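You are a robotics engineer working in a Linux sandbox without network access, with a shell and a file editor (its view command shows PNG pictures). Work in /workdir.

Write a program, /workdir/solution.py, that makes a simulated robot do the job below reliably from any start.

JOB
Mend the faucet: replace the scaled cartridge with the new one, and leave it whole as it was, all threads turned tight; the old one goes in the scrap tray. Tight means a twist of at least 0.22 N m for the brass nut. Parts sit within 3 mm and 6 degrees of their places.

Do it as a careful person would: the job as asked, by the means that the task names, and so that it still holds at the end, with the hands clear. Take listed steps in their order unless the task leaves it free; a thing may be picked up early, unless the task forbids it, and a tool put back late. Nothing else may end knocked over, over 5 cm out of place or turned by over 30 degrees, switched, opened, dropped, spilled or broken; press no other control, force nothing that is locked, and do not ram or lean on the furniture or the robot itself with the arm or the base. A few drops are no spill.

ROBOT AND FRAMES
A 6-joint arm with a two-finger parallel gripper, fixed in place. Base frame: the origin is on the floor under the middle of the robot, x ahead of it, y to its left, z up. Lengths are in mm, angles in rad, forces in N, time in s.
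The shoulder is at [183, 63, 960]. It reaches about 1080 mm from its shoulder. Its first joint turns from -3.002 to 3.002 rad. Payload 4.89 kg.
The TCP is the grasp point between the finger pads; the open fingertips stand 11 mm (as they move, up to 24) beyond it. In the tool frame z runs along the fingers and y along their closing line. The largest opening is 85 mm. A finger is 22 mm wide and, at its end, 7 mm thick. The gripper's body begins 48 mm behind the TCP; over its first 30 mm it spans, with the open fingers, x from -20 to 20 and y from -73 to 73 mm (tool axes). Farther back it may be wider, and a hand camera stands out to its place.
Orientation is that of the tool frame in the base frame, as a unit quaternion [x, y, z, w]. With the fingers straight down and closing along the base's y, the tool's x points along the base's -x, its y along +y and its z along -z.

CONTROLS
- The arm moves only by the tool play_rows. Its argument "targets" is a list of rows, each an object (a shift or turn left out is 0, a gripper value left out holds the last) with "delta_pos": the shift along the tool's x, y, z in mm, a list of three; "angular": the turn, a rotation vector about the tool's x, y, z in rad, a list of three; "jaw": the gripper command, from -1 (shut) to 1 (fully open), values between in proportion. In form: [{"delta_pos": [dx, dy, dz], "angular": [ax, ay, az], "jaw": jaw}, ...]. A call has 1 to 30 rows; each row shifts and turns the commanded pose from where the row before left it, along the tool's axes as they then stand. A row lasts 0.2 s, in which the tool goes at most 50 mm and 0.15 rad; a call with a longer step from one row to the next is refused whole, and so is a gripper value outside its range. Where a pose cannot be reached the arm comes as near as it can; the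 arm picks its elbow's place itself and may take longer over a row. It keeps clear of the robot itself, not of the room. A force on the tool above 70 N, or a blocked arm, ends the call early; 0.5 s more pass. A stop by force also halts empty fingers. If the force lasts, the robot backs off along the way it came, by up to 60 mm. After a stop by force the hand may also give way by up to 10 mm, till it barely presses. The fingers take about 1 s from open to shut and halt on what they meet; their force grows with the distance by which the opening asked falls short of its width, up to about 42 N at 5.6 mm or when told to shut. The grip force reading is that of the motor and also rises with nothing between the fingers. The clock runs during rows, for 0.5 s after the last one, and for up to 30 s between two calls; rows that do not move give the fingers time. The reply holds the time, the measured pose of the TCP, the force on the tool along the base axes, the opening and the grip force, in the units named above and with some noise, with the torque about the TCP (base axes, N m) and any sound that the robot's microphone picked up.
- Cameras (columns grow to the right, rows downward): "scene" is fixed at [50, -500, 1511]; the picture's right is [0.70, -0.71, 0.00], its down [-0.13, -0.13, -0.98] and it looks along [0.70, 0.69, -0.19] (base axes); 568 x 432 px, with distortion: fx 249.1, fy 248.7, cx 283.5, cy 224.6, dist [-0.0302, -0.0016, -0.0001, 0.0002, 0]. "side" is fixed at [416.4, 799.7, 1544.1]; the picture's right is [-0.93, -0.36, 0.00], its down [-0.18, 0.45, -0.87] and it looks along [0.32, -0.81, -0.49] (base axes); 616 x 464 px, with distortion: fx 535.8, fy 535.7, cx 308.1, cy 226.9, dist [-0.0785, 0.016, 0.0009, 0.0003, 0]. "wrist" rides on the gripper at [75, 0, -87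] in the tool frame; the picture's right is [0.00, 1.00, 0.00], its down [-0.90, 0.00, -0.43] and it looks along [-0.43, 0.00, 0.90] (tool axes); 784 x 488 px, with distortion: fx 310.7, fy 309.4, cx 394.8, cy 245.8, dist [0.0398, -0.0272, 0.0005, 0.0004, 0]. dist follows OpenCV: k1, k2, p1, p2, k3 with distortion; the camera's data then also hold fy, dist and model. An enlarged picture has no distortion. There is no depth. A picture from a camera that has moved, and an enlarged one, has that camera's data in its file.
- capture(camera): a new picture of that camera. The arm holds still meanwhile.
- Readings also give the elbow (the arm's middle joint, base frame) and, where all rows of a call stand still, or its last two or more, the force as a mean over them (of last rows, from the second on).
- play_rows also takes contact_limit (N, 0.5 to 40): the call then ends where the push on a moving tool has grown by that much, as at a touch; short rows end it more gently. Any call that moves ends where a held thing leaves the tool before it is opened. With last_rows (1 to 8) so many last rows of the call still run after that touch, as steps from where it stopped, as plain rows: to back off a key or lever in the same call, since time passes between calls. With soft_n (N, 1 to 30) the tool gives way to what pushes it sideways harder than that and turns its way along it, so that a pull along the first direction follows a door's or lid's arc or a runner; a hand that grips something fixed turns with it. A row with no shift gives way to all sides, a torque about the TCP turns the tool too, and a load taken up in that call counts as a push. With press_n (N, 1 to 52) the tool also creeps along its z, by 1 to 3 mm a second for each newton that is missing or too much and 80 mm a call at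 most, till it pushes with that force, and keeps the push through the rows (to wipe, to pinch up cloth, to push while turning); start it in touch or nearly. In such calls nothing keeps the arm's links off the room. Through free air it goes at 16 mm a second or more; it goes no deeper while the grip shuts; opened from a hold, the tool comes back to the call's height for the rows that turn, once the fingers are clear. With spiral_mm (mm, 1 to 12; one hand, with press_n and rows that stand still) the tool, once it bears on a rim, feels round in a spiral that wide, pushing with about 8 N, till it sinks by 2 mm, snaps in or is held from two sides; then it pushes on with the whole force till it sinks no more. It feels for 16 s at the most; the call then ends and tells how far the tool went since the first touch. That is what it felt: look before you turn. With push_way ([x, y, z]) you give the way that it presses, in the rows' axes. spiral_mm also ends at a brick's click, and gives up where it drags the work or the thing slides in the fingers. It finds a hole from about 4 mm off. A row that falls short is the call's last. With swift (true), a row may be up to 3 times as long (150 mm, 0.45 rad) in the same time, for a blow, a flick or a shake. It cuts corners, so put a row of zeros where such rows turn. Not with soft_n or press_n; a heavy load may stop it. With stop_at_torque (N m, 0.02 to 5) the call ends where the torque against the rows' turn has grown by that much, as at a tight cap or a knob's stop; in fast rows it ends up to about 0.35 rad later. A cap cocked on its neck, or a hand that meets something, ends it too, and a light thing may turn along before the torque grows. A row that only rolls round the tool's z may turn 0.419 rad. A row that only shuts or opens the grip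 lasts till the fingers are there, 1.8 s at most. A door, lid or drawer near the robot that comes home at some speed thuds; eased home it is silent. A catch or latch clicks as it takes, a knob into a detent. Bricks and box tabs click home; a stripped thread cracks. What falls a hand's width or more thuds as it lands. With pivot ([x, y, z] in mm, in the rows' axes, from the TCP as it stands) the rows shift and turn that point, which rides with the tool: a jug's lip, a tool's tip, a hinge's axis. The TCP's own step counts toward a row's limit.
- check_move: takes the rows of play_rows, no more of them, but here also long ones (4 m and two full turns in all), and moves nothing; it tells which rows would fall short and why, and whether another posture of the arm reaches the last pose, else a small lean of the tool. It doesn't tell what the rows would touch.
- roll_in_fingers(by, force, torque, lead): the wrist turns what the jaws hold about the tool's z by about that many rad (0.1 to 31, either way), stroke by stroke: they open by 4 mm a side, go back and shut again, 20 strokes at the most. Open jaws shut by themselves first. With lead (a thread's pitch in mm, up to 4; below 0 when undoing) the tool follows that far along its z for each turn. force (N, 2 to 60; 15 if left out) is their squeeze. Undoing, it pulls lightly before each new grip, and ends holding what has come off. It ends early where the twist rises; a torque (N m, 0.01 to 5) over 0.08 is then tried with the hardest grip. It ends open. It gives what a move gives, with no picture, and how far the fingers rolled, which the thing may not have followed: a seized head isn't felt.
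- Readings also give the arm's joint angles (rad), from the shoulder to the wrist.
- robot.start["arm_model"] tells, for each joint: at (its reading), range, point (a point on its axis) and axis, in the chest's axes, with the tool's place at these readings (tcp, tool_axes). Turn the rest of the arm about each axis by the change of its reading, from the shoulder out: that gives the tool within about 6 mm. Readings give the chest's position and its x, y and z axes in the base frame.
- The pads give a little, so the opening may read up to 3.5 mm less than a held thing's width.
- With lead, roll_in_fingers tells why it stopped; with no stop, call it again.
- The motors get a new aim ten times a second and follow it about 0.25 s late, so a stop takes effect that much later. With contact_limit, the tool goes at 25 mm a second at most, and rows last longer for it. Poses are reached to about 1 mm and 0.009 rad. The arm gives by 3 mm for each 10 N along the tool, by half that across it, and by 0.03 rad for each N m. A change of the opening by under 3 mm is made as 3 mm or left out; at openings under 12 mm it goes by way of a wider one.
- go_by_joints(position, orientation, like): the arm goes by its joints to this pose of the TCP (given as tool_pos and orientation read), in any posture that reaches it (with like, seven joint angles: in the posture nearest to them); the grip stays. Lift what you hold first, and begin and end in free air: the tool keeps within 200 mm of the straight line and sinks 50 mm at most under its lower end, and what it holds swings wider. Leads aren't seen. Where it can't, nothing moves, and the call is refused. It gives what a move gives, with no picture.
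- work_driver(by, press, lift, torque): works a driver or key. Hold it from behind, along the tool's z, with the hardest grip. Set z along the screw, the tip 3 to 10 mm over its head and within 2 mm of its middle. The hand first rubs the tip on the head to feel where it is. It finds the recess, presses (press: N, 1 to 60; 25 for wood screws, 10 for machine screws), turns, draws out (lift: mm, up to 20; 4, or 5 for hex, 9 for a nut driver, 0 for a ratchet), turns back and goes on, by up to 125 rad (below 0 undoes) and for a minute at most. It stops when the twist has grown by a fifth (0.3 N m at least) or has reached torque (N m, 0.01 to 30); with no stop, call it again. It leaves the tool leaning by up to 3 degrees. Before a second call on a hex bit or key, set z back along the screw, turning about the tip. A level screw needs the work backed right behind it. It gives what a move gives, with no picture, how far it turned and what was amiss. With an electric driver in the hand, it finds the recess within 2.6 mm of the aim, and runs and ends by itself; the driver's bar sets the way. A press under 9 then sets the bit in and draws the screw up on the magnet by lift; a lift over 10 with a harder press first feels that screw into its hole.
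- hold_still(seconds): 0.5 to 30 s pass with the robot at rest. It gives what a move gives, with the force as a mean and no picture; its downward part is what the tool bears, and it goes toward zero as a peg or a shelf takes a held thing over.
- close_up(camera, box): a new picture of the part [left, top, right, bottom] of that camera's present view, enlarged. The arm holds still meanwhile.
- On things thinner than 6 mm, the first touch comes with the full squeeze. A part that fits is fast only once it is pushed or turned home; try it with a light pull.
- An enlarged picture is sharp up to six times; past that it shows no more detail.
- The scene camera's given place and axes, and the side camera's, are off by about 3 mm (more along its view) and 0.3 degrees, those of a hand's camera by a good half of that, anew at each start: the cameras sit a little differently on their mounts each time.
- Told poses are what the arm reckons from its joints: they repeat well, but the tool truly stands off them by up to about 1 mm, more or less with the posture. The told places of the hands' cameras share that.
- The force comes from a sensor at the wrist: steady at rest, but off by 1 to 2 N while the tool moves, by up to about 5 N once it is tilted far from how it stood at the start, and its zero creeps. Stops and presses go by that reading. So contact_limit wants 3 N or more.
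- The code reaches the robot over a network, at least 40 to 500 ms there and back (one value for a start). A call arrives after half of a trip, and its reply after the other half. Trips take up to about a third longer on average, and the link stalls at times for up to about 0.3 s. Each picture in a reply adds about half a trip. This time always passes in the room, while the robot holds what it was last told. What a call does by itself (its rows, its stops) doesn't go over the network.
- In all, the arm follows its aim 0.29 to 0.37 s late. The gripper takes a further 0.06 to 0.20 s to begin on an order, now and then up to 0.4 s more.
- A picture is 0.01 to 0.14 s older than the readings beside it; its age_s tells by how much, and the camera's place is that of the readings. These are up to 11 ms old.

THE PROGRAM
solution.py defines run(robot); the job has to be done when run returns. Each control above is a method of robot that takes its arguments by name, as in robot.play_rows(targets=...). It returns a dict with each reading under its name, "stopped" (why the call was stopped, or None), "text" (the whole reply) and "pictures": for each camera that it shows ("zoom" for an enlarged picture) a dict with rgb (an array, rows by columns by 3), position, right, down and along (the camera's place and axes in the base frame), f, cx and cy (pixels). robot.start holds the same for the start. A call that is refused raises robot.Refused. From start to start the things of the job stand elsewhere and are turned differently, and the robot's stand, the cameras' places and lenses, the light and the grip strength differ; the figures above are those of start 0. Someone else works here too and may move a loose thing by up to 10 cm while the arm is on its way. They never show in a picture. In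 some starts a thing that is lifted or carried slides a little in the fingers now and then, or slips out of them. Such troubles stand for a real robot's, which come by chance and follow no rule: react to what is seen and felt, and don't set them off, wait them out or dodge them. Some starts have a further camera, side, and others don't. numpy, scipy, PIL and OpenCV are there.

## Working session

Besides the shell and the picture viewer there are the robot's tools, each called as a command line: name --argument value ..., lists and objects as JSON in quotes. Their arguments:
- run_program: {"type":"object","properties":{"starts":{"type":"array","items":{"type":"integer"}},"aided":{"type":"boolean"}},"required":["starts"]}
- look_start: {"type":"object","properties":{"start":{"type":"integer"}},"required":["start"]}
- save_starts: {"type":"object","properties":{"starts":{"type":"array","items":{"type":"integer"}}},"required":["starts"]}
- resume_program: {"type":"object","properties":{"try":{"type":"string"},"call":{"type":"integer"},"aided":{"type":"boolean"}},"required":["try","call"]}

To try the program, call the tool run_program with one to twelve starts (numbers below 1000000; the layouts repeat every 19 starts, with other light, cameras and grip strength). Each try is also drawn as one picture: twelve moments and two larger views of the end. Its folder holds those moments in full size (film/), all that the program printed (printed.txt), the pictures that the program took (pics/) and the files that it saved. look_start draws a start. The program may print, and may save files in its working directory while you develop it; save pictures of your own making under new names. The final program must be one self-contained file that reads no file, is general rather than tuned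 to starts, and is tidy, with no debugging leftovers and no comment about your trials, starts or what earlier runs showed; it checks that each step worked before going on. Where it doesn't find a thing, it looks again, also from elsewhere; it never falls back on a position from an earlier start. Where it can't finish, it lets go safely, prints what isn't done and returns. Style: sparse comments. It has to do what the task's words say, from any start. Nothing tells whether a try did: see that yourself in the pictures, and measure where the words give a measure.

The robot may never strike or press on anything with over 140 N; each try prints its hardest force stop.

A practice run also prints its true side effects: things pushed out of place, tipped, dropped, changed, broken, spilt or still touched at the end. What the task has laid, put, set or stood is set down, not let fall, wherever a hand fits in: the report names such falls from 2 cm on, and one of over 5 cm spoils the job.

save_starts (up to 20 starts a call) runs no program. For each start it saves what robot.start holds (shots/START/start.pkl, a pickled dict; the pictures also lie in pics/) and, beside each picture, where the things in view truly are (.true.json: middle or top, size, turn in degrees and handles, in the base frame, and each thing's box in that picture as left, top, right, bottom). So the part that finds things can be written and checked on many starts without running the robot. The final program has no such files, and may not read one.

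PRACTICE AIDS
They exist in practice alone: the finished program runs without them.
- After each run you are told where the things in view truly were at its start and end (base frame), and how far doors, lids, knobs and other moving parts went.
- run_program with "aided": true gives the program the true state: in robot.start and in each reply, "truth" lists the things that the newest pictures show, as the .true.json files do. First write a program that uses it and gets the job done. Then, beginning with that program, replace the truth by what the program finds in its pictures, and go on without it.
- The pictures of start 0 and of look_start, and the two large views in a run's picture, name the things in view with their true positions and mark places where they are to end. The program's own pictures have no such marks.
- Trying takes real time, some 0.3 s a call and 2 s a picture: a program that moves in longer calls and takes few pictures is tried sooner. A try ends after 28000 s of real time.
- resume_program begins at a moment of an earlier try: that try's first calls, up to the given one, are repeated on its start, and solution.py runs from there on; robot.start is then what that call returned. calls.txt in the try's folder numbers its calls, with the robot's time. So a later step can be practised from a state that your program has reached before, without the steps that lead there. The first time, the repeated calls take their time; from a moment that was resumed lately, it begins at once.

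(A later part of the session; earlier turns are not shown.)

```bash
cd /workdir; cat src/b_vis.py; cat src/c_det.py
```

```text
class View:
    def __init__(self, picture, mount):
        self.rgb = picture['rgb']
        self.f = np.array([picture['f'], picture.get('fy', picture['f'])])
        self.c = np.array([picture['cx'], picture['cy']])
        if 'dist' in picture:
            matrix = np.array([[self.f[0], 0, self.c[0]], [0, self.f[1], self.c[1]], [0, 0, 1]])
            self.rgb = cv2.undistort(self.rgb, matrix, np.array(picture['dist'], float))
        self.told = Pose(picture['position'], np.column_stack([picture['right'], picture['down'], picture['along']]))
        self.remount(mount)

    def remount(self, mount):
        self.pose = self.told * Pose(mount[:3], turned(mount[3:]))

    def pixel(self, points):
        v = self.pose.local(points)
        return self.c + self.f * v[..., :2] / np.maximum(v[..., 2:], 1)

    def point(self, pixel, z):
        v = (np.asarray(pixel) - self.c) / self.f
        ray = np.concatenate([v, np.ones_like(v[..., :1])], -1) @ self.pose.axes.T
        return self.pose.pos + ray * (z - self.pose.pos[2]) / np.minimum(ray[..., 2:], -1e-3)

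    def scale(self, points):
        return self.f[0] / self.pose.local(points)[..., 2]

    def flat(self, grid):
        """The picture spread over a grid of points, and which of them it shows clear of the fingers."""
        pixels = self.pixel(grid).astype(np.float32)
        shown = (pixels > 3).all(-1) & (pixels < np.subtract(self.rgb.shape[1::-1], 4)).all(-1)
        return cv2.remap(self.rgb, pixels, None, cv2.INTER_LINEAR), shown & (pixels[..., 1] < self.c[1] + 0.14 * self.f[1])

    @cached_property
    def tensor(self):
        image = cv2.GaussianBlur(np.log(self.rgb.astype(np.float32) + 20), (0, 0), 1.3)
        gx, gy = cv2.Sobel(image, -1, 1, 0), cv2.Sobel(image, -1, 0, 1)
        tensor = np.dstack([(gx * gx).sum(2), (gx * gy).sum(2), (gy * gy).sum(2)])
        return tensor / np.clip(np.percentile(tensor[..., 0] + tensor[..., 2], 30), 5e-4, 1e-2)

    @cached_property
    def nearness(self):
        """For 12 directions, how near each pixel is to an edge that has this normal."""
        maps = [cv2.GaussianBlur(edge_quality(self.tensor, unit(k * np.pi / 12))[1].astype(np.float32), (0, 0), 1) for k in range(12)]
        maps = [cv2.GaussianBlur(cv2.dilate(m, np.ones((5, 5))), (0, 0), 2.5) for m in maps]
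        return np.pad([(m - 0.7 * cv2.blur(m, (51, 51)))[1:-1, 1:-1] for m in maps], ((0, 0), (1, 1), (1, 1)))


def edge_quality(tensor, normals):
    """Gradient strength along the normals, and how much it is like an edge (0 to 1)."""
    xx, xy, yy = np.moveaxis(tensor, -1, 0)
    nx, ny = normals[..., 0], normals[..., 1]
    across = np.maximum(xx * nx * nx + 2 * xy * nx * ny + yy * ny * ny, 0)
    return np.sqrt(across), across / (across + 12 * np.abs(xx + yy - across) + 8)


def match(view, points, normals, tolerance):
    """For each point: the offset (mm) of the likeliest edge along its normal, and how good that edge is."""
    scale = view.scale(points)[:, None]
    reach = min(np.ceil(2.5 * tolerance * abs(scale.mean())) + 1, 80)
    steps = np.arange(-reach, reach + 1)
    pixels = (view.pixel(points)[:, None] + steps[:, None] * normals[:, None]).astype(np.float32)
    strength, quality = edge_quality(cv2.remap(view.tensor, pixels, None, cv2.INTER_LINEAR), normals[:, None])
    left, mid, right = strength[:, :-2], strength[:, 1:-1], strength[:, 2:]
    offset = (steps[1:-1] + np.clip((right - left) / np.maximum(4 * mid - 2 * left - 2 * right, 1e-6), -0.5, 0.5)) / scale
    merit = quality[:, 1:-1] * (mid > left) * (mid >= right) * np.exp(-0.5 * (offset / tolerance) ** 2)
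    pick = np.arange(len(points)), np.argmax(merit * mid ** 0.3, 1)
    return offset[pick], merit[pick]


def refine(part, views, pose, slack, tolerances=(2, 1.4, 1, 0.7, 0.5, 0.4, 0.3, 0.3)):
    """Pulls a pose onto the edges in the views and scores it. slack: the shifts and turns to expect (6 x 6)."""
    drift = 0.4 * (len(views) > 1)
    moved = np.zeros(6 + 2 * len(views))
    for tolerance in tolerances:
        rows, gaps, merits = [], [], []
        centre = pose.place(part.middle)
        for k, view in enumerate(views):
            own, sideways = slice(6 + 2 * k, 8 + 2 * k), drift * view.pose.axes[:, :2]
            points, normals = part.outline(view, pose + sideways @ moved[own])
            offset, merit = match(view, points, normals, tolerance)
            v = view.pose.local(points)
            way = np.column_stack([normals, -(normals * v[:, :2]).sum(1) / v[:, 2]]) @ view.pose.axes.T
            row = np.zeros((len(points), len(moved)))
            row[:, :6], row[:, own] = np.hstack([way, np.cross(points - centre, way)]) @ slack, way @ sideways
            rows.append(row)
            gaps.append(offset)
            merits.append(merit)
        rows, gaps, merits = np.vstack(rows), np.concatenate(gaps), np.concatenate(merits)
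        weighed = rows.T * merits / (2 * tolerance) ** 2
        step = np.linalg.solve(weighed @ rows + np.eye(len(moved)), weighed @ gaps - moved)
        moved += step
        shift, turn = np.split(slack @ step[:6], 2)
        axes = turned(turn) @ pose.axes
        pose = Pose(centre + shift - axes @ part.middle, axes)
    return merits.mean() - 0.004 * moved[6:] @ moved[6:], pose


def scan(part, views, pose, shifts):
    """The shift that lays the outline best on the edges in the views: its score and the shifted pose."""
    scores = 0
    for view in views:
        points, normals = part.outline(view, pose)
        some = np.linspace(0, len(points) - 1, 70).astype(int)
        bins = np.round(np.arctan2(normals[some, 1], normals[some, 0]) / np.pi * 12).astype(int) % 12
        v = np.float32(view.pose.local(points[some])) + np.float32(shifts @ view.pose.axes)[:, None]
        x, y = (np.clip(view.c[k] + 0.5 + view.f[k] * v[..., k] / v[..., 2], 0, view.rgb.shape[1 - k] - 1).astype(int) for k in (0, 1))
        scores = scores + view.nearness[bins, y, x].mean(1)
    return scores.max(), pose + shifts[scores.argmax()]


def square(half, step):
    return lattice(*[np.arange(-half, half + 1, step)] * 2).reshape(-1, 3)


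def best(scored, count=1):
    return sorted(scored, key=lambda entry: -entry[0])[:count]


RESTING = np.diag([4, 4, 0.3, 0.004, 0.004, 0.15])
FREE = np.diag([4, 4, 4, 0.15, 0.15, 0.15])
IN_HAND = np.diag([1.5, 0.2, 4, 0.02, 0.03, 0.02])


def locate(part, views, spot, levels):
    """Score and pose of the part, however it lies within about 45 mm of the spot. It is likeliest to rest on a level."""
    resting, free = [], []
    for first in views:
        rough = [scan(part, [first], part.resting(axes, spot), square(45, 2.5)) for axes in part.attitudes()]
        kept = []
        for _, pose in best(rough, len(rough)):
            if sum(abs(pose.tilt - other.tilt) < 0.5 for other in kept) < 5:
                kept.append(pose)
        for pose in kept:
            ray = pose.place(part.middle) - first.pose.pos
            ray /= ray[2]
            resting += [scan(part, views, pose + (level - spot[2]) * ray, square(4, 2)) for level in levels]
            free.append(scan(part, views, pose, np.vstack([square(2, 2) + rise * ray for rise in np.arange(-30, 45, 1.5)])))
    resting = best((refine(part, views, pose, RESTING) for _, pose in best(resting, 10)), 2)
    free = best((refine(part, views, pose, FREE) for _, pose in best(free, 10) + resting), 3)
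    free = best(refine(part, views, pose, FREE) for _, pose in free)
    return free[0] if not resting or free[0][0] > resting[0][0] + 0.14 else resting[0]


def blobs(mask, least):
    """The pixels of each patch in a mask, largest first."""
    _, labels, stats, _ = cv2.connectedComponentsWithStats(mask.astype(np.uint8))
    order = 1 + np.argsort(-stats[1:, 4])
    return [np.argwhere(labels == k)[:, ::-1] for k in order[:40] if stats[k, 4] >= least]


def tones(rgb, blur=0.8):
    return np.moveaxis(np.log(cv2.GaussianBlur(rgb.astype(np.float32), (0, 0), blur) + 8), 2, 0)


def is_red(r, g, b):
    return (r - g > 0.65) & (g - b < 0.45 * (r - g))


def is_blue(r, g, b):
    return b - r > 0.2


def find_slab(view, z):
    """The most speckled place in the view: the granite slab under the faucet."""
    grid = lattice(*[np.arange(-500, 500, 2)] * 2) + view.point([view.c[0], 0.7 * view.c[1]], z)
    rgb, shown = view.flat(grid)
    grey = tones(rgb, 0.3).mean(0)
    gx, gy = cv2.Sobel(grey, -1, 1, 0), cv2.Sobel(grey, -1, 0, 1)
    xx, xy, yy = (cv2.blur(m, (9, 9)) for m in (gx * gx, gx * gy, gy * gy))
    speckle = cv2.erode(((xx + yy) / 2 - np.hypot((xx - yy) / 2, xy)) * shown, np.ones((17, 17)))
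    return grid[speckle >= 0.3 * speckle.max()].mean(0)


def find_logo(view, expected):
    """The pixels at the middles of the blue and the red mark on the lever, which is about the expected point."""
    colours, pairs = tones(view.rgb), []
    for blue, red in product(blobs(is_blue(*colours), 12), blobs(is_red(*colours), 12)):
        size = np.sqrt((len(red) + len(blue)) / 2)
        odd = abs(np.log(len(red) / len(blue))) + 2 * abs(np.log((apart(red.mean(0), blue.mean(0)) + 1e-3) / size))
        if odd < 0.9 and 3.5 < size / view.scale(expected) < 10 and apart(view.point(red.mean(0), expected[2]), expected) < 160:
            pairs.append((-odd, np.array([blue.mean(0), red.mean(0)])))
    return best(pairs)[0][1] if pairs else None


def solve_mount(sights, guess, top=None):
    """From sights of the logo: the camera's offset on its mount, the logo's place and the lever's heading."""
    def misfit(q):
        side = 3.34 * unit(q[9] + np.pi / 2)
        out = [q[:3] / 1.5, q[3:6] / 0.003, [] if top is None else [(q[8] - top) / 0.2]]
        for view, pixels in sights:
            view.remount(q[:6])
            out.append((view.pixel(np.array([q[6:9] - side, q[6:9] + side])) - pixels).ravel() / view.f[0] / 0.0008)
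        return np.concatenate(out)

    fit = least_squares(misfit, np.r_[np.zeros(6), guess], x_scale=[1] * 3 + [0.005] * 3 + [1] * 3 + [0.1], loss='soft_l1')
    return fit.x[:6], fit.x[6:9], fit.x[9]


def find_tray(view, bench):
    """The pose of the red tray, with x along its length."""
    for pixels in blobs(is_red(*tones(view.rgb)), 500)[:3]:
        centre, sides, angle = cv2.minAreaRect(np.float32(view.point(pixels, bench + 17)[:, :2]))
        if 155 < max(sides) < 215 and 110 < min(sides) < 165:
            return Pose(at(centre, bench), turned(np.radians(angle + 90 * (sides[1] > sides[0])) * UP))
    return None


def blue_spots(view, bench):
    return [view.point(pixels.mean(0), bench + 17) for pixels in blobs(is_blue(*tones(view.rgb)), 60)]


def blue_body(part, view, pose):
    x, y = np.clip(view.pixel(pose.place(12 * UP + square(6, 3))), 0, np.subtract(view.rgb.shape[1::-1], 1)).astype(int).T
    return is_blue(*tones(view.rgb)[:, y, x]).mean() > 0.3


def changed_spots(before, after, grid):
    """The places on the grid where two views from one pose differ."""
    (old, shown), (new, _) = before.flat(grid), after.flat(grid)
    old, new = np.moveaxis(tones(old, 0.6), 0, 2), np.moveaxis(tones(new, 0.6), 0, 2)
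    new = new - np.median((new - old)[shown], 0)
    near = np.ones((3, 3))
    excess = np.maximum(new - cv2.dilate(old, near), cv2.erode(old, near) - new).clip(0, 0.3).max(2) * shown
    excess, spots = cv2.GaussianBlur(excess, (0, 0), 6), []
    while excess.max() > 0.03 and len(spots) < 12:
        spots.append(grid[np.unravel_index(excess.argmax(), excess.shape)])
        excess[np.linalg.norm(grid - spots[-1], axis=2) < 45] = 0
    return spots


def slab_marks(view, faucet):
    """The speckles on the slab's top that show in a view: where they are in the faucet's frame, and their descriptors."""
    grid = lattice(np.arange(-160, 220, 0.5), np.arange(-160, 160, 0.5), SLAB)
    rgb, shown = view.flat(faucet.place(grid))
    keys, descriptors = cv2.SIFT_create(2500).detectAndCompute(cv2.cvtColor(rgb, cv2.COLOR_RGB2GRAY), shown.astype(np.uint8))
    return np.float32([key.pt for key in keys]).reshape(-1, 2) * 0.5 - 160, descriptors


def slab_motion(reference, marks):
    """The slab's shift and turn in the faucet's frame since the reference was taken, or None if it is not recognised."""
    if min(len(reference[0]), len(marks[0])) < 30:
        return None
    pairs = [a for a, b in cv2.BFMatcher().knnMatch(reference[1], marks[1], k=2) if a.distance < 0.75 * b.distance]
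    old, new = reference[0][[a.queryIdx for a in pairs]], marks[0][[a.trainIdx for a in pairs]]
    on_slab = (np.abs(old - [30, 0]) < [97, 62]).all(1)
    if on_slab.sum() < 30:
        return None
    matrix, agree = cv2.estimateAffinePartial2D(old[on_slab], new[on_slab], ransacReprojThreshold=0.7)
    return Pose(at(matrix[:, 2], 0), turned(heading(matrix[:, 0]) * UP)) if agree.sum() >= 25 else None


SLAB = 30
```

```bash
cd /workdir; cat aided1.py
```

```text
import numpy as np, pickle
from scipy.spatial.transform import Rotation as Rot
UP=np.array([0,0,1.])
def unit(a): return np.array([np.cos(a),np.sin(a),0.])
def wrap(a,p=2*np.pi): return (a+p/2)%p-p/2
def turned(rv): return Rot.from_rotvec(rv).as_matrix()
def facing(yaw,lean=(0,0,0)):
    x=unit(yaw); return turned(lean)@np.column_stack([x,np.cross(-UP,x),-UP])
def at(xy,z): return np.array([xy[0],xy[1],z],float)
LOG=open('log.txt','w')
def log(*a): print(*a,file=LOG,flush=True)
class Arm:
    def __init__(s,robot):
        s.robot=robot; s.now=robot.start; s.data=[]
        s.pivot=np.array(robot.start['arm_model']['point'][0][:2])
        w=robot.start['pictures']['wrist']; s.lens=w
        s.cam_at=s.rot.T@(w['position']-s.pos); s.cam_axes=s.rot.T@np.column_stack([w['right'],w['down'],w['along']])
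        s.aim=s.state(); s.truth={}
    @property
    def pos(s): return np.array(s.now['tool_pos'],float)
    @property
    def rot(s): return Rot.from_quat(s.now['orientation']).as_matrix()
    def state(s):
        R=s.rot; k=np.cross(-UP,R[:,2]); n=np.linalg.norm(k)
        lean=k/max(n,1e-9)*np.arctan2(n,-R[2,2]); x=turned(-lean)@R[:,0]
        j=s.now['joint angles']; g=j[0]+np.pi-j[-1]
        return np.r_[s.pos,g+wrap(np.arctan2(x[1],x[0])-g),lean[:2]]
    def mid(s,xy):
        d=np.array(xy[:2])-s.pivot
        return np.arctan2(d[1],d[0])-np.arcsin(134/np.linalg.norm(d))+np.pi
    def play(s,rows,tag='',**kw):
        r=s.now=s.robot.play_rows(targets=rows,**kw)
        st=s.state()
        ex=[l for l in r['text'].split('\n') if l.split(':')[0] not in ('clock','tool_pos','orientation','wrist_force','torque','opening','grasp_force','joint angles','elbow','chest position','chest axes','joints allow a turn about the tool\'s z of')]
        log(f"{tag} t={r['clock']} p={r['tool_pos']} yaw={np.degrees(st[3]):.1f} F={r['wrist_force']} T={r['torque']} op={r['opening']} gf={r['grasp_force']} j6={r['joint angles'][-1]}",[e[:90] for e in ex] or '')
        return r
    def go(s,pos=None,yaw=None,lean=None,step=45,turn=0.14,jaw=None,still=0,free=True,tag='go',**kw):
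        a=s.aim.copy(); b=a.copy()
        if pos is not None: b[:3]=pos
        if yaw is not None: b[3]=yaw
        b[4:]=0 if lean is None else lean[:2]
        d=b-a
        n=max(1,int(np.ceil(max(np.linalg.norm(d[:3])/step,np.linalg.norm(d[3:])/turn))))
        Rs=[facing(q[3],[*q[4:],0]) for q in (a+d*i/n for i in range(n+1))]
        rows=[{'delta_pos':(Rs[i].T@d[:3]/n).tolist(),'angular':Rot.from_matrix(Rs[i].T@Rs[i+1]).as_rotvec().tolist()} for i in range(n)]+[{} for _ in range(still)]
        if jaw is not None: rows[0]['jaw']=float(np.clip(jaw/42.5-1,-1,1))
        for i in range(0,len(rows),30):
            r=s.play(rows[i:i+30],tag,**kw)
            if r['stopped'] or 'out of reach' in r['text']:
                s.aim=s.state(); return r
        s.aim=b+(0.3*(s.state()-b) if free else 0)
        return r
    def roll(s,by,**kw):
        n=int(np.ceil(abs(by)/0.4)); r=s.play([{'angular':[0,0,by/n]}]*n,'roll',**kw); s.aim[3]-=by; return r
    def jaw(s,mm): return s.play([{'jaw':float(np.clip(mm/42.5-1,-1,1))}],f'jaw{mm}')
    def shot(s,tag,pt=None,half=45):
        if pt is None:
            r=s.robot.capture(camera='wrist'); p=r['pictures']['wrist']
        else:
            v=s.cam_axes.T@(s.rot.T@(pt-s.pos)-s.cam_at); L=s.lens; H,W=L['rgb'].shape[:2]
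            h=min(half*L['f']/v[2],H/2); w=h*W/H
            u=np.clip(L['cx']+L['f']*v[0]/v[2],w,W-w); q=np.clip(L['cy']+L['f']*v[1]/v[2],h,H-h)
            r=s.robot.close_up(camera='wrist',box=[int(u-w),int(q-h),int(u+w),int(q+h)]); p=r['pictures']['zoom']
        T={}
        for t in r['truth']:
            if 'centre' in t and 'size' in t: T[t['name']]=t
        for n,t in T.items():
            o=s.truth.get(n)
            if o is None and n in NAMES or o and (np.abs(np.subtract(o['centre'],t['centre'])).max()>1 or abs(o['yaw']-t['yaw'])>1 or abs(o['tilt']-t['tilt'])>0):
                log('     TRUE',tag,n,t['centre'],t['yaw'],t['tilt'],t['foot_top_z'],'rel',np.round(s.rot.T@(t['centre']-s.pos),1))
        s.truth.update(T)
        s.data.append(dict(tag=tag,pic=p,now={k:v for k,v in s.now.items() if k not in('pictures','truth')},truth=T))
NAMES=['faucet lever','faucet dome','brass nut','scaled cartridge','new cartridge','scrap tray','kitchen faucet']
GRIP={'faucet lever':25,'faucet dome':26,'brass nut':25.5,'scaled cartridge':62,'new cartridge':62}
WIDE={'faucet lever':40,'faucet dome':55,'brass nut':47,'scaled cartridge':24,'new cartridge':24}
TALL={'faucet lever':26,'faucet dome':32,'brass nut':23,'scaled cartridge':74,'new cartridge':74}
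class Lost(Exception): pass
def run(robot):
    a=Arm(robot)
    try: job(a,robot)
    except Lost as e:
        print('LOST',e)
        a.go(at(a.pos,1040),jaw=85); a.shot('lost'); robot.hold_still(seconds=2); a.shot('lost'); print([(n,t['centre'],t['tilt']) for n,t in a.truth.items() if n in NAMES[:5]])
    finally: pickle.dump(a.data,open('data.pkl','wb'))
def job(a,robot):
    B=880
    for t in robot.start['truth']:
        if 'centre' in t and 'size' in t: a.truth[t['name']]=t
    az=np.arctan2(a.pos[1],a.pos[0])
    def survey(az,tag):
        p=at(a.pivot,1290)+520*unit(az)
        a.go(p,az+np.pi,-0.3*unit(az+np.pi/2)); a.shot(tag)
    survey(az,'survey0')
    d=np.array(a.truth['faucet dome']['centre'][:2])-a.pivot; az=np.arctan2(d[1],d[0])
    survey(az,'survey1')
    def foot(n):
        t=a.truth[n]; c=at(t['centre'],t['foot_top_z'][0])
        return c+33.7*unit(np.radians(t['yaw']))*(n=='faucet lever')
    F=foot('faucet dome'); head=np.radians(a.truth['faucet lever']['yaw'])+np.pi
    V=unit(head); U=unit(head-np.pi/2)
    a.shot('slab',at(F,960),150)
    def near(y,xy,per=2*np.pi): m=a.mid(xy); return m+wrap(y-m,per)
    def ceil(xy): return 718+np.sqrt(max(812**2-(np.sqrt(np.sum((xy[:2]-a.pivot)**2)-134**2)-100)**2,0))
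    Z=at(F,0)-230*V
    R=Z[:2]-a.pivot; az=np.arctan2(R[1],R[0])
    a.go(at(Z,1150)-130*unit(az),az+np.pi); a.shot('zone')
    a.go(at(F,1120)-60*unit(az),a.mid(F)); a.shot('lever0',at(F,1041),60)
    m=a.mid(F)
    for k in (-2.6,-1.0,0.55,2.1):
        a.go(at(F,1080),m+k); a.shot('cal',at(F,1041),28)
    F=foot('faucet dome')
    a.go(at(F,1072),near(head+np.pi,F),jaw=0,still=5)
    a.go(at(F,1055),step=1.5,contact_limit=4,tag='touchtop')
    a.go(at(F,1075),jaw=70,still=3)
    N=foot('new cartridge')
    taken=[N[:2]]; spots={}
    for n in ('faucet lever','brass nut','faucet dome'):
        best=None
        for u in range(-110,71,10):
            for v in range(-130,-460,-10):
                p=F+u*U+v*V
                out=-unit(a.mid(p))[:2]
                pts=[p[:2]]+([p[:2]+60*out] if n=='faucet lever' else [])
                if n=='faucet lever' and u>20: continue
                if np.linalg.norm(p[:2]-a.pivot)>850 or min(np.linalg.norm(q-t) for q in pts for t in taken)<95: continue
                c=np.hypot(1.5*(u+60),v+(330 if n=='faucet lever' else 0))
                if best is None or c<best[0]: best=c,p,pts,(u,v)
        spots[n]=at(best[1],B); taken+=best[2]; log(n,best[3])
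    def check(n,r):
        if r['stopped'] or abs(a.now['opening']-WIDE[n])>5: raise Lost(f"{n}: {r['stopped']}")
    def hand(n,tag):
        a.shot(tag+':'+n,a.pos+UP*(TALL[n]/2-GRIP[n]),50)
        d=a.rot.T@(foot(n)-a.pos)-[0,0,GRIP[n]]
        if np.abs(d).max()>2.5 or a.truth[n]['tilt']>1: print('SLID',tag,n,np.round(d,1),a.truth[n]['tilt'])
    def travel(xy,z,yaw,**kw):
        p=a.aim[:3].copy(); rs=[]
        way=[at(p,min(z,ceil(p)))]
        L=np.linalg.norm(xy[:2]-p[:2])
        for q in (p+(at(xy,0)-at(p,0))*t for t in (0.5,1)): way.append(at(q,min(z,ceil(q))))
        if z>p[2]+2:
            r=a.go(way[0],**kw)
            if r['stopped']: return r
        return a.go(way[-1],yaw,**kw)
    def park(n,p,yaw,floor=B):
        check(n,travel(p,max(a.aim[2],1040+GRIP[n]*(n!='scaled cartridge')),yaw,step=30))
        check(n,a.go(at(p,floor+GRIP[n]+18),step=30))
        hand(n,'down')
        a.go(at(p,floor+GRIP[n]-12),step=2,contact_limit=4,tag='set')
        a.jaw(WIDE[n]+22)
        a.go(at(p,floor+TALL[n]+40),step=25,jaw=85)
        a.shot('parked:'+n,at(p,floor+TALL[n]/2),55)
    def pick(n,yaw):
        for k in range(3):
            p=foot(n); travel(p,1060,near(yaw(),p,per[n]),jaw=85)
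            a.go(at(p,B+TALL[n]+40))
            a.shot('pick:'+n,at(p,B+TALL[n]/2),55)
            if np.linalg.norm(foot(n)-p)<3: break
            print('MOVED',n,foot(n)-p)
        if a.truth[n]['tilt']>5: raise Lost(n+' is tipped')
        a.go(at(p,B+GRIP[n]),near(yaw(),p,per[n]),step=15,jaw=WIDE[n]+22)
        a.jaw(WIDE[n]-3.5); check(n,a.now); hand(n,'grip')
    per={'faucet lever':2*np.pi,'faucet dome':2*np.pi,'brass nut':np.pi/6,'new cartridge':0.01}
    # lever
    n='faucet lever'
    a.go(at(F,1015+GRIP[n]),step=15); a.jaw(0); hand(n,'grip')
    for i in range(8):
        r=a.go(a.aim[:3]+3*UP,step=1.5,still=2,free=False,tag='pull')
        if r.get('heard'): break
    print('PULL',i)
    a.jaw(WIDE[n]-3.5); check(n,a.go(at(F,1040+GRIP[n]),step=10)); hand(n,'up')
    park(n,spots[n],a.mid(spots[n]))
    n='faucet dome'; dy=a.mid(F)
    travel(F,1070,dy); a.shot('on:'+n,at(F,1000),45)
    a.go(at(F,974+GRIP[n]),step=20); a.jaw(WIDE[n]-4.5); hand(n,'grip')
    check(n,a.go(at(F,1040+GRIP[n]),step=10)); hand(n,'up')
    park(n,spots[n],a.mid(spots[n]))
    n='brass nut'
    travel(F,1060,dy); a.shot('on:'+n,at(F,995),45)
    flat=lambda: np.radians(a.truth['brass nut']['yaw']+15)
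    y=m-2.62+wrap(flat()-m+2.62,np.pi/6); S=np.radians(300)
    a.go(at(F,976+GRIP[n]),y,step=15,jaw=60)
    z=976+GRIP[n]; done=0
    for k in range(7):
        a.jaw(0)
        if k==0:
            a.go(at(F,z+2.5+S/np.pi),y+S,free=False,tag='undo',still=2)
        else: a.go(at(F,z+2.5+S/np.pi),y+S,free=False,tag='undo',still=2)
        r=a.go(at(F,z+6+S/np.pi),step=2,still=3,free=False,tag='tug')
        a.shot('undo',a.pos,50)
        if a.pos[2]>z+S/np.pi+4: break
        z+=S/np.pi
        a.go(at(F,z),free=False); a.jaw(58); a.roll(S)
    a.jaw(WIDE[n]-4)
    check(n,a.go(at(F,1040+GRIP[n]),step=10)); hand(n,'up')
    park(n,spots[n],a.mid(spots[n]))
    n='scaled cartridge'
    T=at(a.truth['scrap tray']['centre'],884)
    travel(F,1065,dy); a.shot('on:'+n,at(F,995),45)
    a.go(at(F,958+GRIP[n]),step=15,jaw=46); a.jaw(0); hand(n,'grip')
    print('OUT',a.go(a.aim[:3]+10*UP,step=2,still=3,free=False,tag='pull')['wrist_force'])
    a.jaw(WIDE[n]-3.5); check(n,a.go(at(F,1012+GRIP[n]),step=10)); hand(n,'up')
    check(n,travel(T,1012+GRIP[n],a.mid(T),step=30)); a.shot('tray')
    print('TRAY',at(a.truth['scrap tray']['centre'],884)-T); T=at(a.truth['scrap tray']['centre'],884)
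    park(n,T,a.mid(T),884)
    n='new cartridge'
    travel(F,1060,dy); a.shot('seat',at(F,985),40)
    pick(n,lambda:a.mid(foot(n)))
    check(n,travel(F,1003+GRIP[n],dy,step=30)); 
    check(n,a.go(at(F,995+GRIP[n]),step=4)); hand(n,'over'); a.jaw(0)
    print('INS',a.go(at(F,970+GRIP[n]),step=2,free=False,still=3,tag='ins')['wrist_force'])
    a.go(at(F,935+GRIP[n]),step=2,free=False,contact_limit=25,tag='ins')
    hand(n,'in')
    a.jaw(46); a.go(at(F,1065),step=15); a.jaw(0)
    a.go(at(F,1045),step=1.5,contact_limit=4,tag='touchstem')
    a.go(at(F,1065),jaw=85,still=3);a.shot('on:'+n,at(F,995),45)
    n='brass nut'
    pick(n,flat)
    y=m+2.62
    check(n,travel(F,1040+GRIP[n],y,step=30)); check(n,a.go(at(F,1036+GRIP[n]),step=4)); hand(n,'over')
    a.go(at(F,975+GRIP[n]),step=3,contact_limit=6,tag='nut on'); hand(n,'in'); a.jaw(58); a.go(at(F,foot(n)[2]+GRIP[n]),step=5); a.jaw(0)
    z=a.pos[2]; tot=0
    for k in range(3):
        if k: a.jaw(58); a.roll(-S); a.go(at(F,z)); a.jaw(0)
        z-=S/np.pi
        r=a.go(at(F,z-2*(k==0)),y-S,free=False,stop_at_torque=0.4,tag='screw',still=2); tot+=y-a.state()[3]
    a.jaw(58); a.roll(-S); a.go(at(F,z)); a.jaw(0)
    a.go(at(F,z-0.7),y-2.2,free=False,stop_at_torque=0.4,tag='screw',still=2)
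    r=a.go(at(F,z-1.3),y-4,turn=0.03,free=False,stop_at_torque=0.3,tag='tight')
    print('TOTAL',tot+y-a.state()[3]); a.play([{}]*3,'still'); tz=[]
    for i in range(25):
        q=[a.go(yaw=a.aim[3]-0.025,free=False,still=1,tag='step')['torque'][2]]+[a.play([{}],'still')['torque'][2] for _ in range(2)]
        tz.append(q)
        if np.median(q)>0.42: break
    print('TIGHT',tz,tot+y-a.state()[3])
    a.jaw(70); a.go(at(F,1060),step=20,jaw=85); a.shot('on:'+n,at(F,995),45)
    n='faucet dome'
    pick(n,lambda:a.mid(foot(n)))
    check(n,travel(F,1040+GRIP[n],dy,step=30)); check(n,a.go(at(F,1036+GRIP[n]),step=4)); hand(n,'over')
    a.go(at(F,965+GRIP[n]),step=3,contact_limit=6,tag='dome on'); hand(n,'in')
    a.jaw(85); a.go(at(F,1060),step=20); a.shot('on:'+n,at(F,995),45)
    n='faucet lever'
    pick(n,lambda:np.radians(a.truth[n]['yaw']))
    y=near(a.aim[3]+head-np.pi-np.radians(a.truth[n]['yaw']),F)
    check(n,travel(F,1040+GRIP[n],y,step=30)); check(n,a.go(at(F,1036+GRIP[n]),step=4)); hand(n,'over')
    a.go(at(F,1005+GRIP[n]),step=2,contact_limit=5,tag='lever on'); a.jaw(0)
    for i in range(8):
        r=a.go(a.aim[:3]-2*UP,step=1,still=2,free=False,tag='push')
        if r.get('heard'): break
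    print('PUSH',i,r['wrist_force'],r.get('heard'))
    a.go(a.pos,free=False)
    a.jaw(70); a.go(at(F,1075),step=15); a.jaw(0)
    a.go(at(F,1055),step=1.5,contact_limit=4,tag='touchtop')
    a.go(at(F,1085),jaw=85,still=3); a.shot('end',at(F,1020),60)
    a.go(at(F,1150)-200*unit(a.mid(F)+np.pi))
```

```bash
cd /workdir; cat t12.py; echo ------; cat dv2.py; echo ------; cat show.py; echo -----; cat dev.py; echo ----; cat exp_drop.py; echo ----; cat last.sh; ls runs; ls runs/020_start1; cat runs/020_start1/printed.txt | head -60
```

```text
from dv2 import *
for s in range(12):
    d=f'020_start{s}'; m,ax,h=M[d][:3]; D=loadrun(d)
    F=Pose(at(ax,880),turned(h*UP))
    v0=views(d,'survey0')[0]; v1=views(d,'survey1')[0]
    T=[e['truth'] for e in D if 'scrap tray' in e['truth']][0]['scrap tray']
    tr=find_tray(v1,880)
    print(s,'slab',F.local(find_slab(v0,910)),F.local(find_slab(v1,910)),'tray',tr and (tr.pos-T['centre'])[:2],tr and round(np.degrees(heading(tr.axes[:,0]))-T['yaw'],1),'blue',[np.round(F.local(p)[:2]) for p in blue_spots(v1,880)],find_logo(views(d,'slab')[0],at(ax,1040)) is not None)
    ref=slab_marks(views(d,'on:faucet dome')[0],F); out=[]
    for e in D:
        if e['tag'][:3] in('on:','ove','up:','sea','end','lev','zon'):
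            t=time.time(); k=slab_marks(View(e['pic'],m),F); mo=slab_motion(ref,k)
            out.append(e['tag'][:4]+(' -' if mo is None else f" {mo.pos[0]:.1f},{mo.pos[1]:.1f},{np.degrees(heading(mo.axes[:,0])):.1f}"))
    print('   ',len(ref[0]),round(time.time()-t,2),' | '.join(out))
------
from core import *
from show import *
import pickle,glob,time
np.set_printoptions(suppress=True,precision=2,linewidth=200)
M=pickle.load(open('mounts.pkl','rb'))
PARTS={'faucet lever':LEVER,'faucet dome':DOME,'brass nut':NUT,'scaled cartridge':OLD,'new cartridge':NEW}
def overlay(part,v,pose,half=None,size=400,lab=''):
    P,n=part.outline(v,pose); p=v.pixel(P)
    c=(p.min(0)+p.max(0))/2; h=half or (p.max(0)-p.min(0)).max()*0.62; s=size/2/h
    A=np.array([[s,0,size/2-s*c[0]],[0,s,size/2-s*c[1]]])
    im=cv2.warpAffine(v.rgb,A,(size,size),flags=cv2.INTER_CUBIC)
    im=np.uint8(np.clip(im*(150/max(np.percentile(im,75),1)),0,255))
    _,m=match(v,P,n,0.3)
    for q,w in zip(p,m): cv2.circle(im,tuple(np.int32(np.round((q*s+A[:,2])*4))),5,(0,255,0) if w>0.4 else (255,0,255),-1,cv2.LINE_AA,2)
    cv2.putText(im,lab,(4,14),0,0.45,(255,255,0),1)
    return im
def grid(ims,cols,out='my/m.png'):
    ims=list(ims)
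    while len(ims)%cols: ims.append(ims[0]*0)
    cv2.imwrite(out,np.vstack([np.hstack(ims[i:i+cols]) for i in range(0,len(ims),cols)])[:,:,::-1])
def views(d,tag,m=None):
    if m is None: m=M['020_'+d.split('_')[1]][0]
    return [View(e['pic'],m) for e in loadrun(d) if e['tag']==tag]
------
import sys,pickle,cv2,numpy as np
def loadrun(d): return pickle.load(open(f'runs/{d}/data.pkl','rb'))
def tile(ims,cols,w,out='my/m.png'):
    o=[]
    for lab,im in ims:
        h=int(w*0.625); s=min(w/im.shape[1],h/im.shape[0])
        im=cv2.resize(np.ascontiguousarray(im[:,:,::-1]),None,fx=s,fy=s,interpolation=cv2.INTER_AREA if s<1 else cv2.INTER_CUBIC)
        c=np.zeros((h,w,3),np.uint8); c[:min(h,im.shape[0]),:min(w,im.shape[1])]=im[:h,:w]
        cv2.putText(c,lab,(4,14),0,0.45,(0,255,255),1); o.append(c)
    while len(o)%cols: o.append(o[0]*0)
    cv2.imwrite(out,np.vstack([np.hstack(o[i:i+cols]) for i in range(0,len(o),cols)]))
if __name__=='__main__':
    cols,w=int(sys.argv[1]),int(sys.argv[2]); ims=[]
    for a in sys.argv[3:]:
        d,tags=a.split('=')
        D=loadrun(d)
        for t in tags.split(','):
            ims+=[(d+' '+e['tag'],e['pic']['rgb']) for e in D if e['tag'].startswith(t)]
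    tile(ims,cols,w)
-----
import pickle,numpy as np
class Proxy:
    def __init__(s,robot,layout):
        s._r=robot; st=dict(robot.start)
        base=pickle.load(open(f'/workdir/shots/{layout}/start.pkl','rb'))
        st.setdefault('arm_model',base['arm_model'])
        if 'tool_pos' not in st or 'wrist' not in st.get('pictures',{}):
            st.update(robot.hold_still(seconds=0.5)); st['pictures']=robot.capture(camera='wrist')['pictures']
        s.start=st
    def __getattr__(s,k): return getattr(s._r,k)
----
import sys; sys.path.insert(0,'/workdir')
from aided1 import *
from dev import Proxy
def go(robot,layout,seed,F,head,tilted):
    rng=np.random.default_rng(seed)
    robot=Proxy(robot,layout); a=Arm(robot); B=880
    V=unit(head); U=unit(head-np.pi/2); F=at(F,0)
    def look(p,tag,side=0,half=75,z=1085):
        az=np.arctan2(*(p[:2]-a.pivot)[::-1]); q=at(p,z)-35*unit(az)+side*unit(az+np.pi/2)
        a.go(q,np.arctan2(*(q[:2]-a.pivot)[::-1])+np.pi); a.shot(tag,at(p,B+15),half)
    a.go(at(a.pos,1090),jaw=85); a.shot('all'); look(F-200*V,'all',half=300); a.shot('all')
    def foot(n):
        t=a.truth[n]; return at(t['centre'],t['foot_top_z'][0])+33.7*unit(np.radians(t['yaw']))*(n=='faucet lever')
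    try:
        for n,u,v in (('faucet lever',10,-390),('faucet dome',30,-290),('brass nut',0,-200),('new cartridge',-30,-130),('scaled cartridge',-95,150)):
            out=[]
            for k in range(6):
                p=foot(n); y=a.mid(p)
                if n=='faucet lever': y+=wrap(np.radians(a.truth[n]['yaw'])-y)
                if n=='brass nut': y+=wrap(np.radians(a.truth[n]['yaw']+15)-y,np.pi/6)
                if abs(y-a.mid(p))>2.9: break
                a.go(at(a.pos,1085)); a.go(at(p,1085),y,jaw=WIDE[n]+16); a.go(at(p,p[2]+GRIP[n]),step=25); a.jaw(WIDE[n]-3.5)
                a.go(at(p,1040+GRIP[n]),step=30)
                q=F+u*U+v*V; d=rng.uniform(0,6.28)
                a.go(at(q,1040+GRIP[n]-(60 if tilted else 0)),a.mid(q),lean=unit(d)*tilted,step=30)
                e=rng.uniform(0,6.28)
                a.go(a.aim[:3]+(0 if tilted else 60)*unit(e)*[0.3,1,0],lean=unit(d)*tilted,step=20,jaw=85,still=8)
                a.go(at(a.pos,1090)); a.shot('after')
                t=a.truth[n]; out.append((t['tilt'],t['foot_top_z'],np.round(np.array(t['centre'][:2])-q[:2]).tolist()))
                if t['tilt']>3 or abs(t['foot_top_z'][0]-880)>2: break
            print(n,out)
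        for n in NAMES[:5]:
            p=np.array(a.truth[n]['centre'])
            if p[2]<800: continue
            for side in (-90,90): look(p,'lie:'+n,side)
            print(n,a.truth[n])
    finally: pickle.dump(a.data,open('data.pkl','wb'))
----
d=$(ls -d runs/* | tail -1); echo $d; grep -v "^      \[.stopped in row[^,]*,[^,]*\]$" $d/printed.txt | sed 's/the force on the tool changed.*/contact/' | cut -c1-${1:-230}; tail -1 $d/calls.txt; date
002_start0
003_start0
004_start0
005_start0
006_start0
007_start0
008_start0
009_start0
010_start0
011_start0
012_start0
013_start0
014_start0
015_start0
016_start9
017_start9
018_start9
019_start9
020_start0
020_start1
020_start10
020_start11
020_start2
020_start3
020_start4
020_start5
020_start6
020_start7
020_start8
020_start9
021_start1
022_start0
calls.txt
data.pkl
film
film.png
log.txt
pics
printed.txt
solution.py
PULL 2
SLID up brass nut [ 0.4 -0.3  3.6] 0
SLID down brass nut [ 0.3 -0.   3.3] 0
OUT [-0.2, -0.3, -8.7]
TRAY [0. 0. 0.]
INS [-0.7, -0.7, -0.6]
TOTAL 18.98606162980548
TIGHT [[0.27, -0.13, -0.16], [0.36, -0.1, 0.06], [0.09, 0.24, -0.01], [0.22, 0.43, -0.06], [0.56, 0.23, 0.38], [0.7, 0.6, 0.54]] 19.108643025245698
PUSH 7 [-5.5, -0.6, 28.4] None
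```

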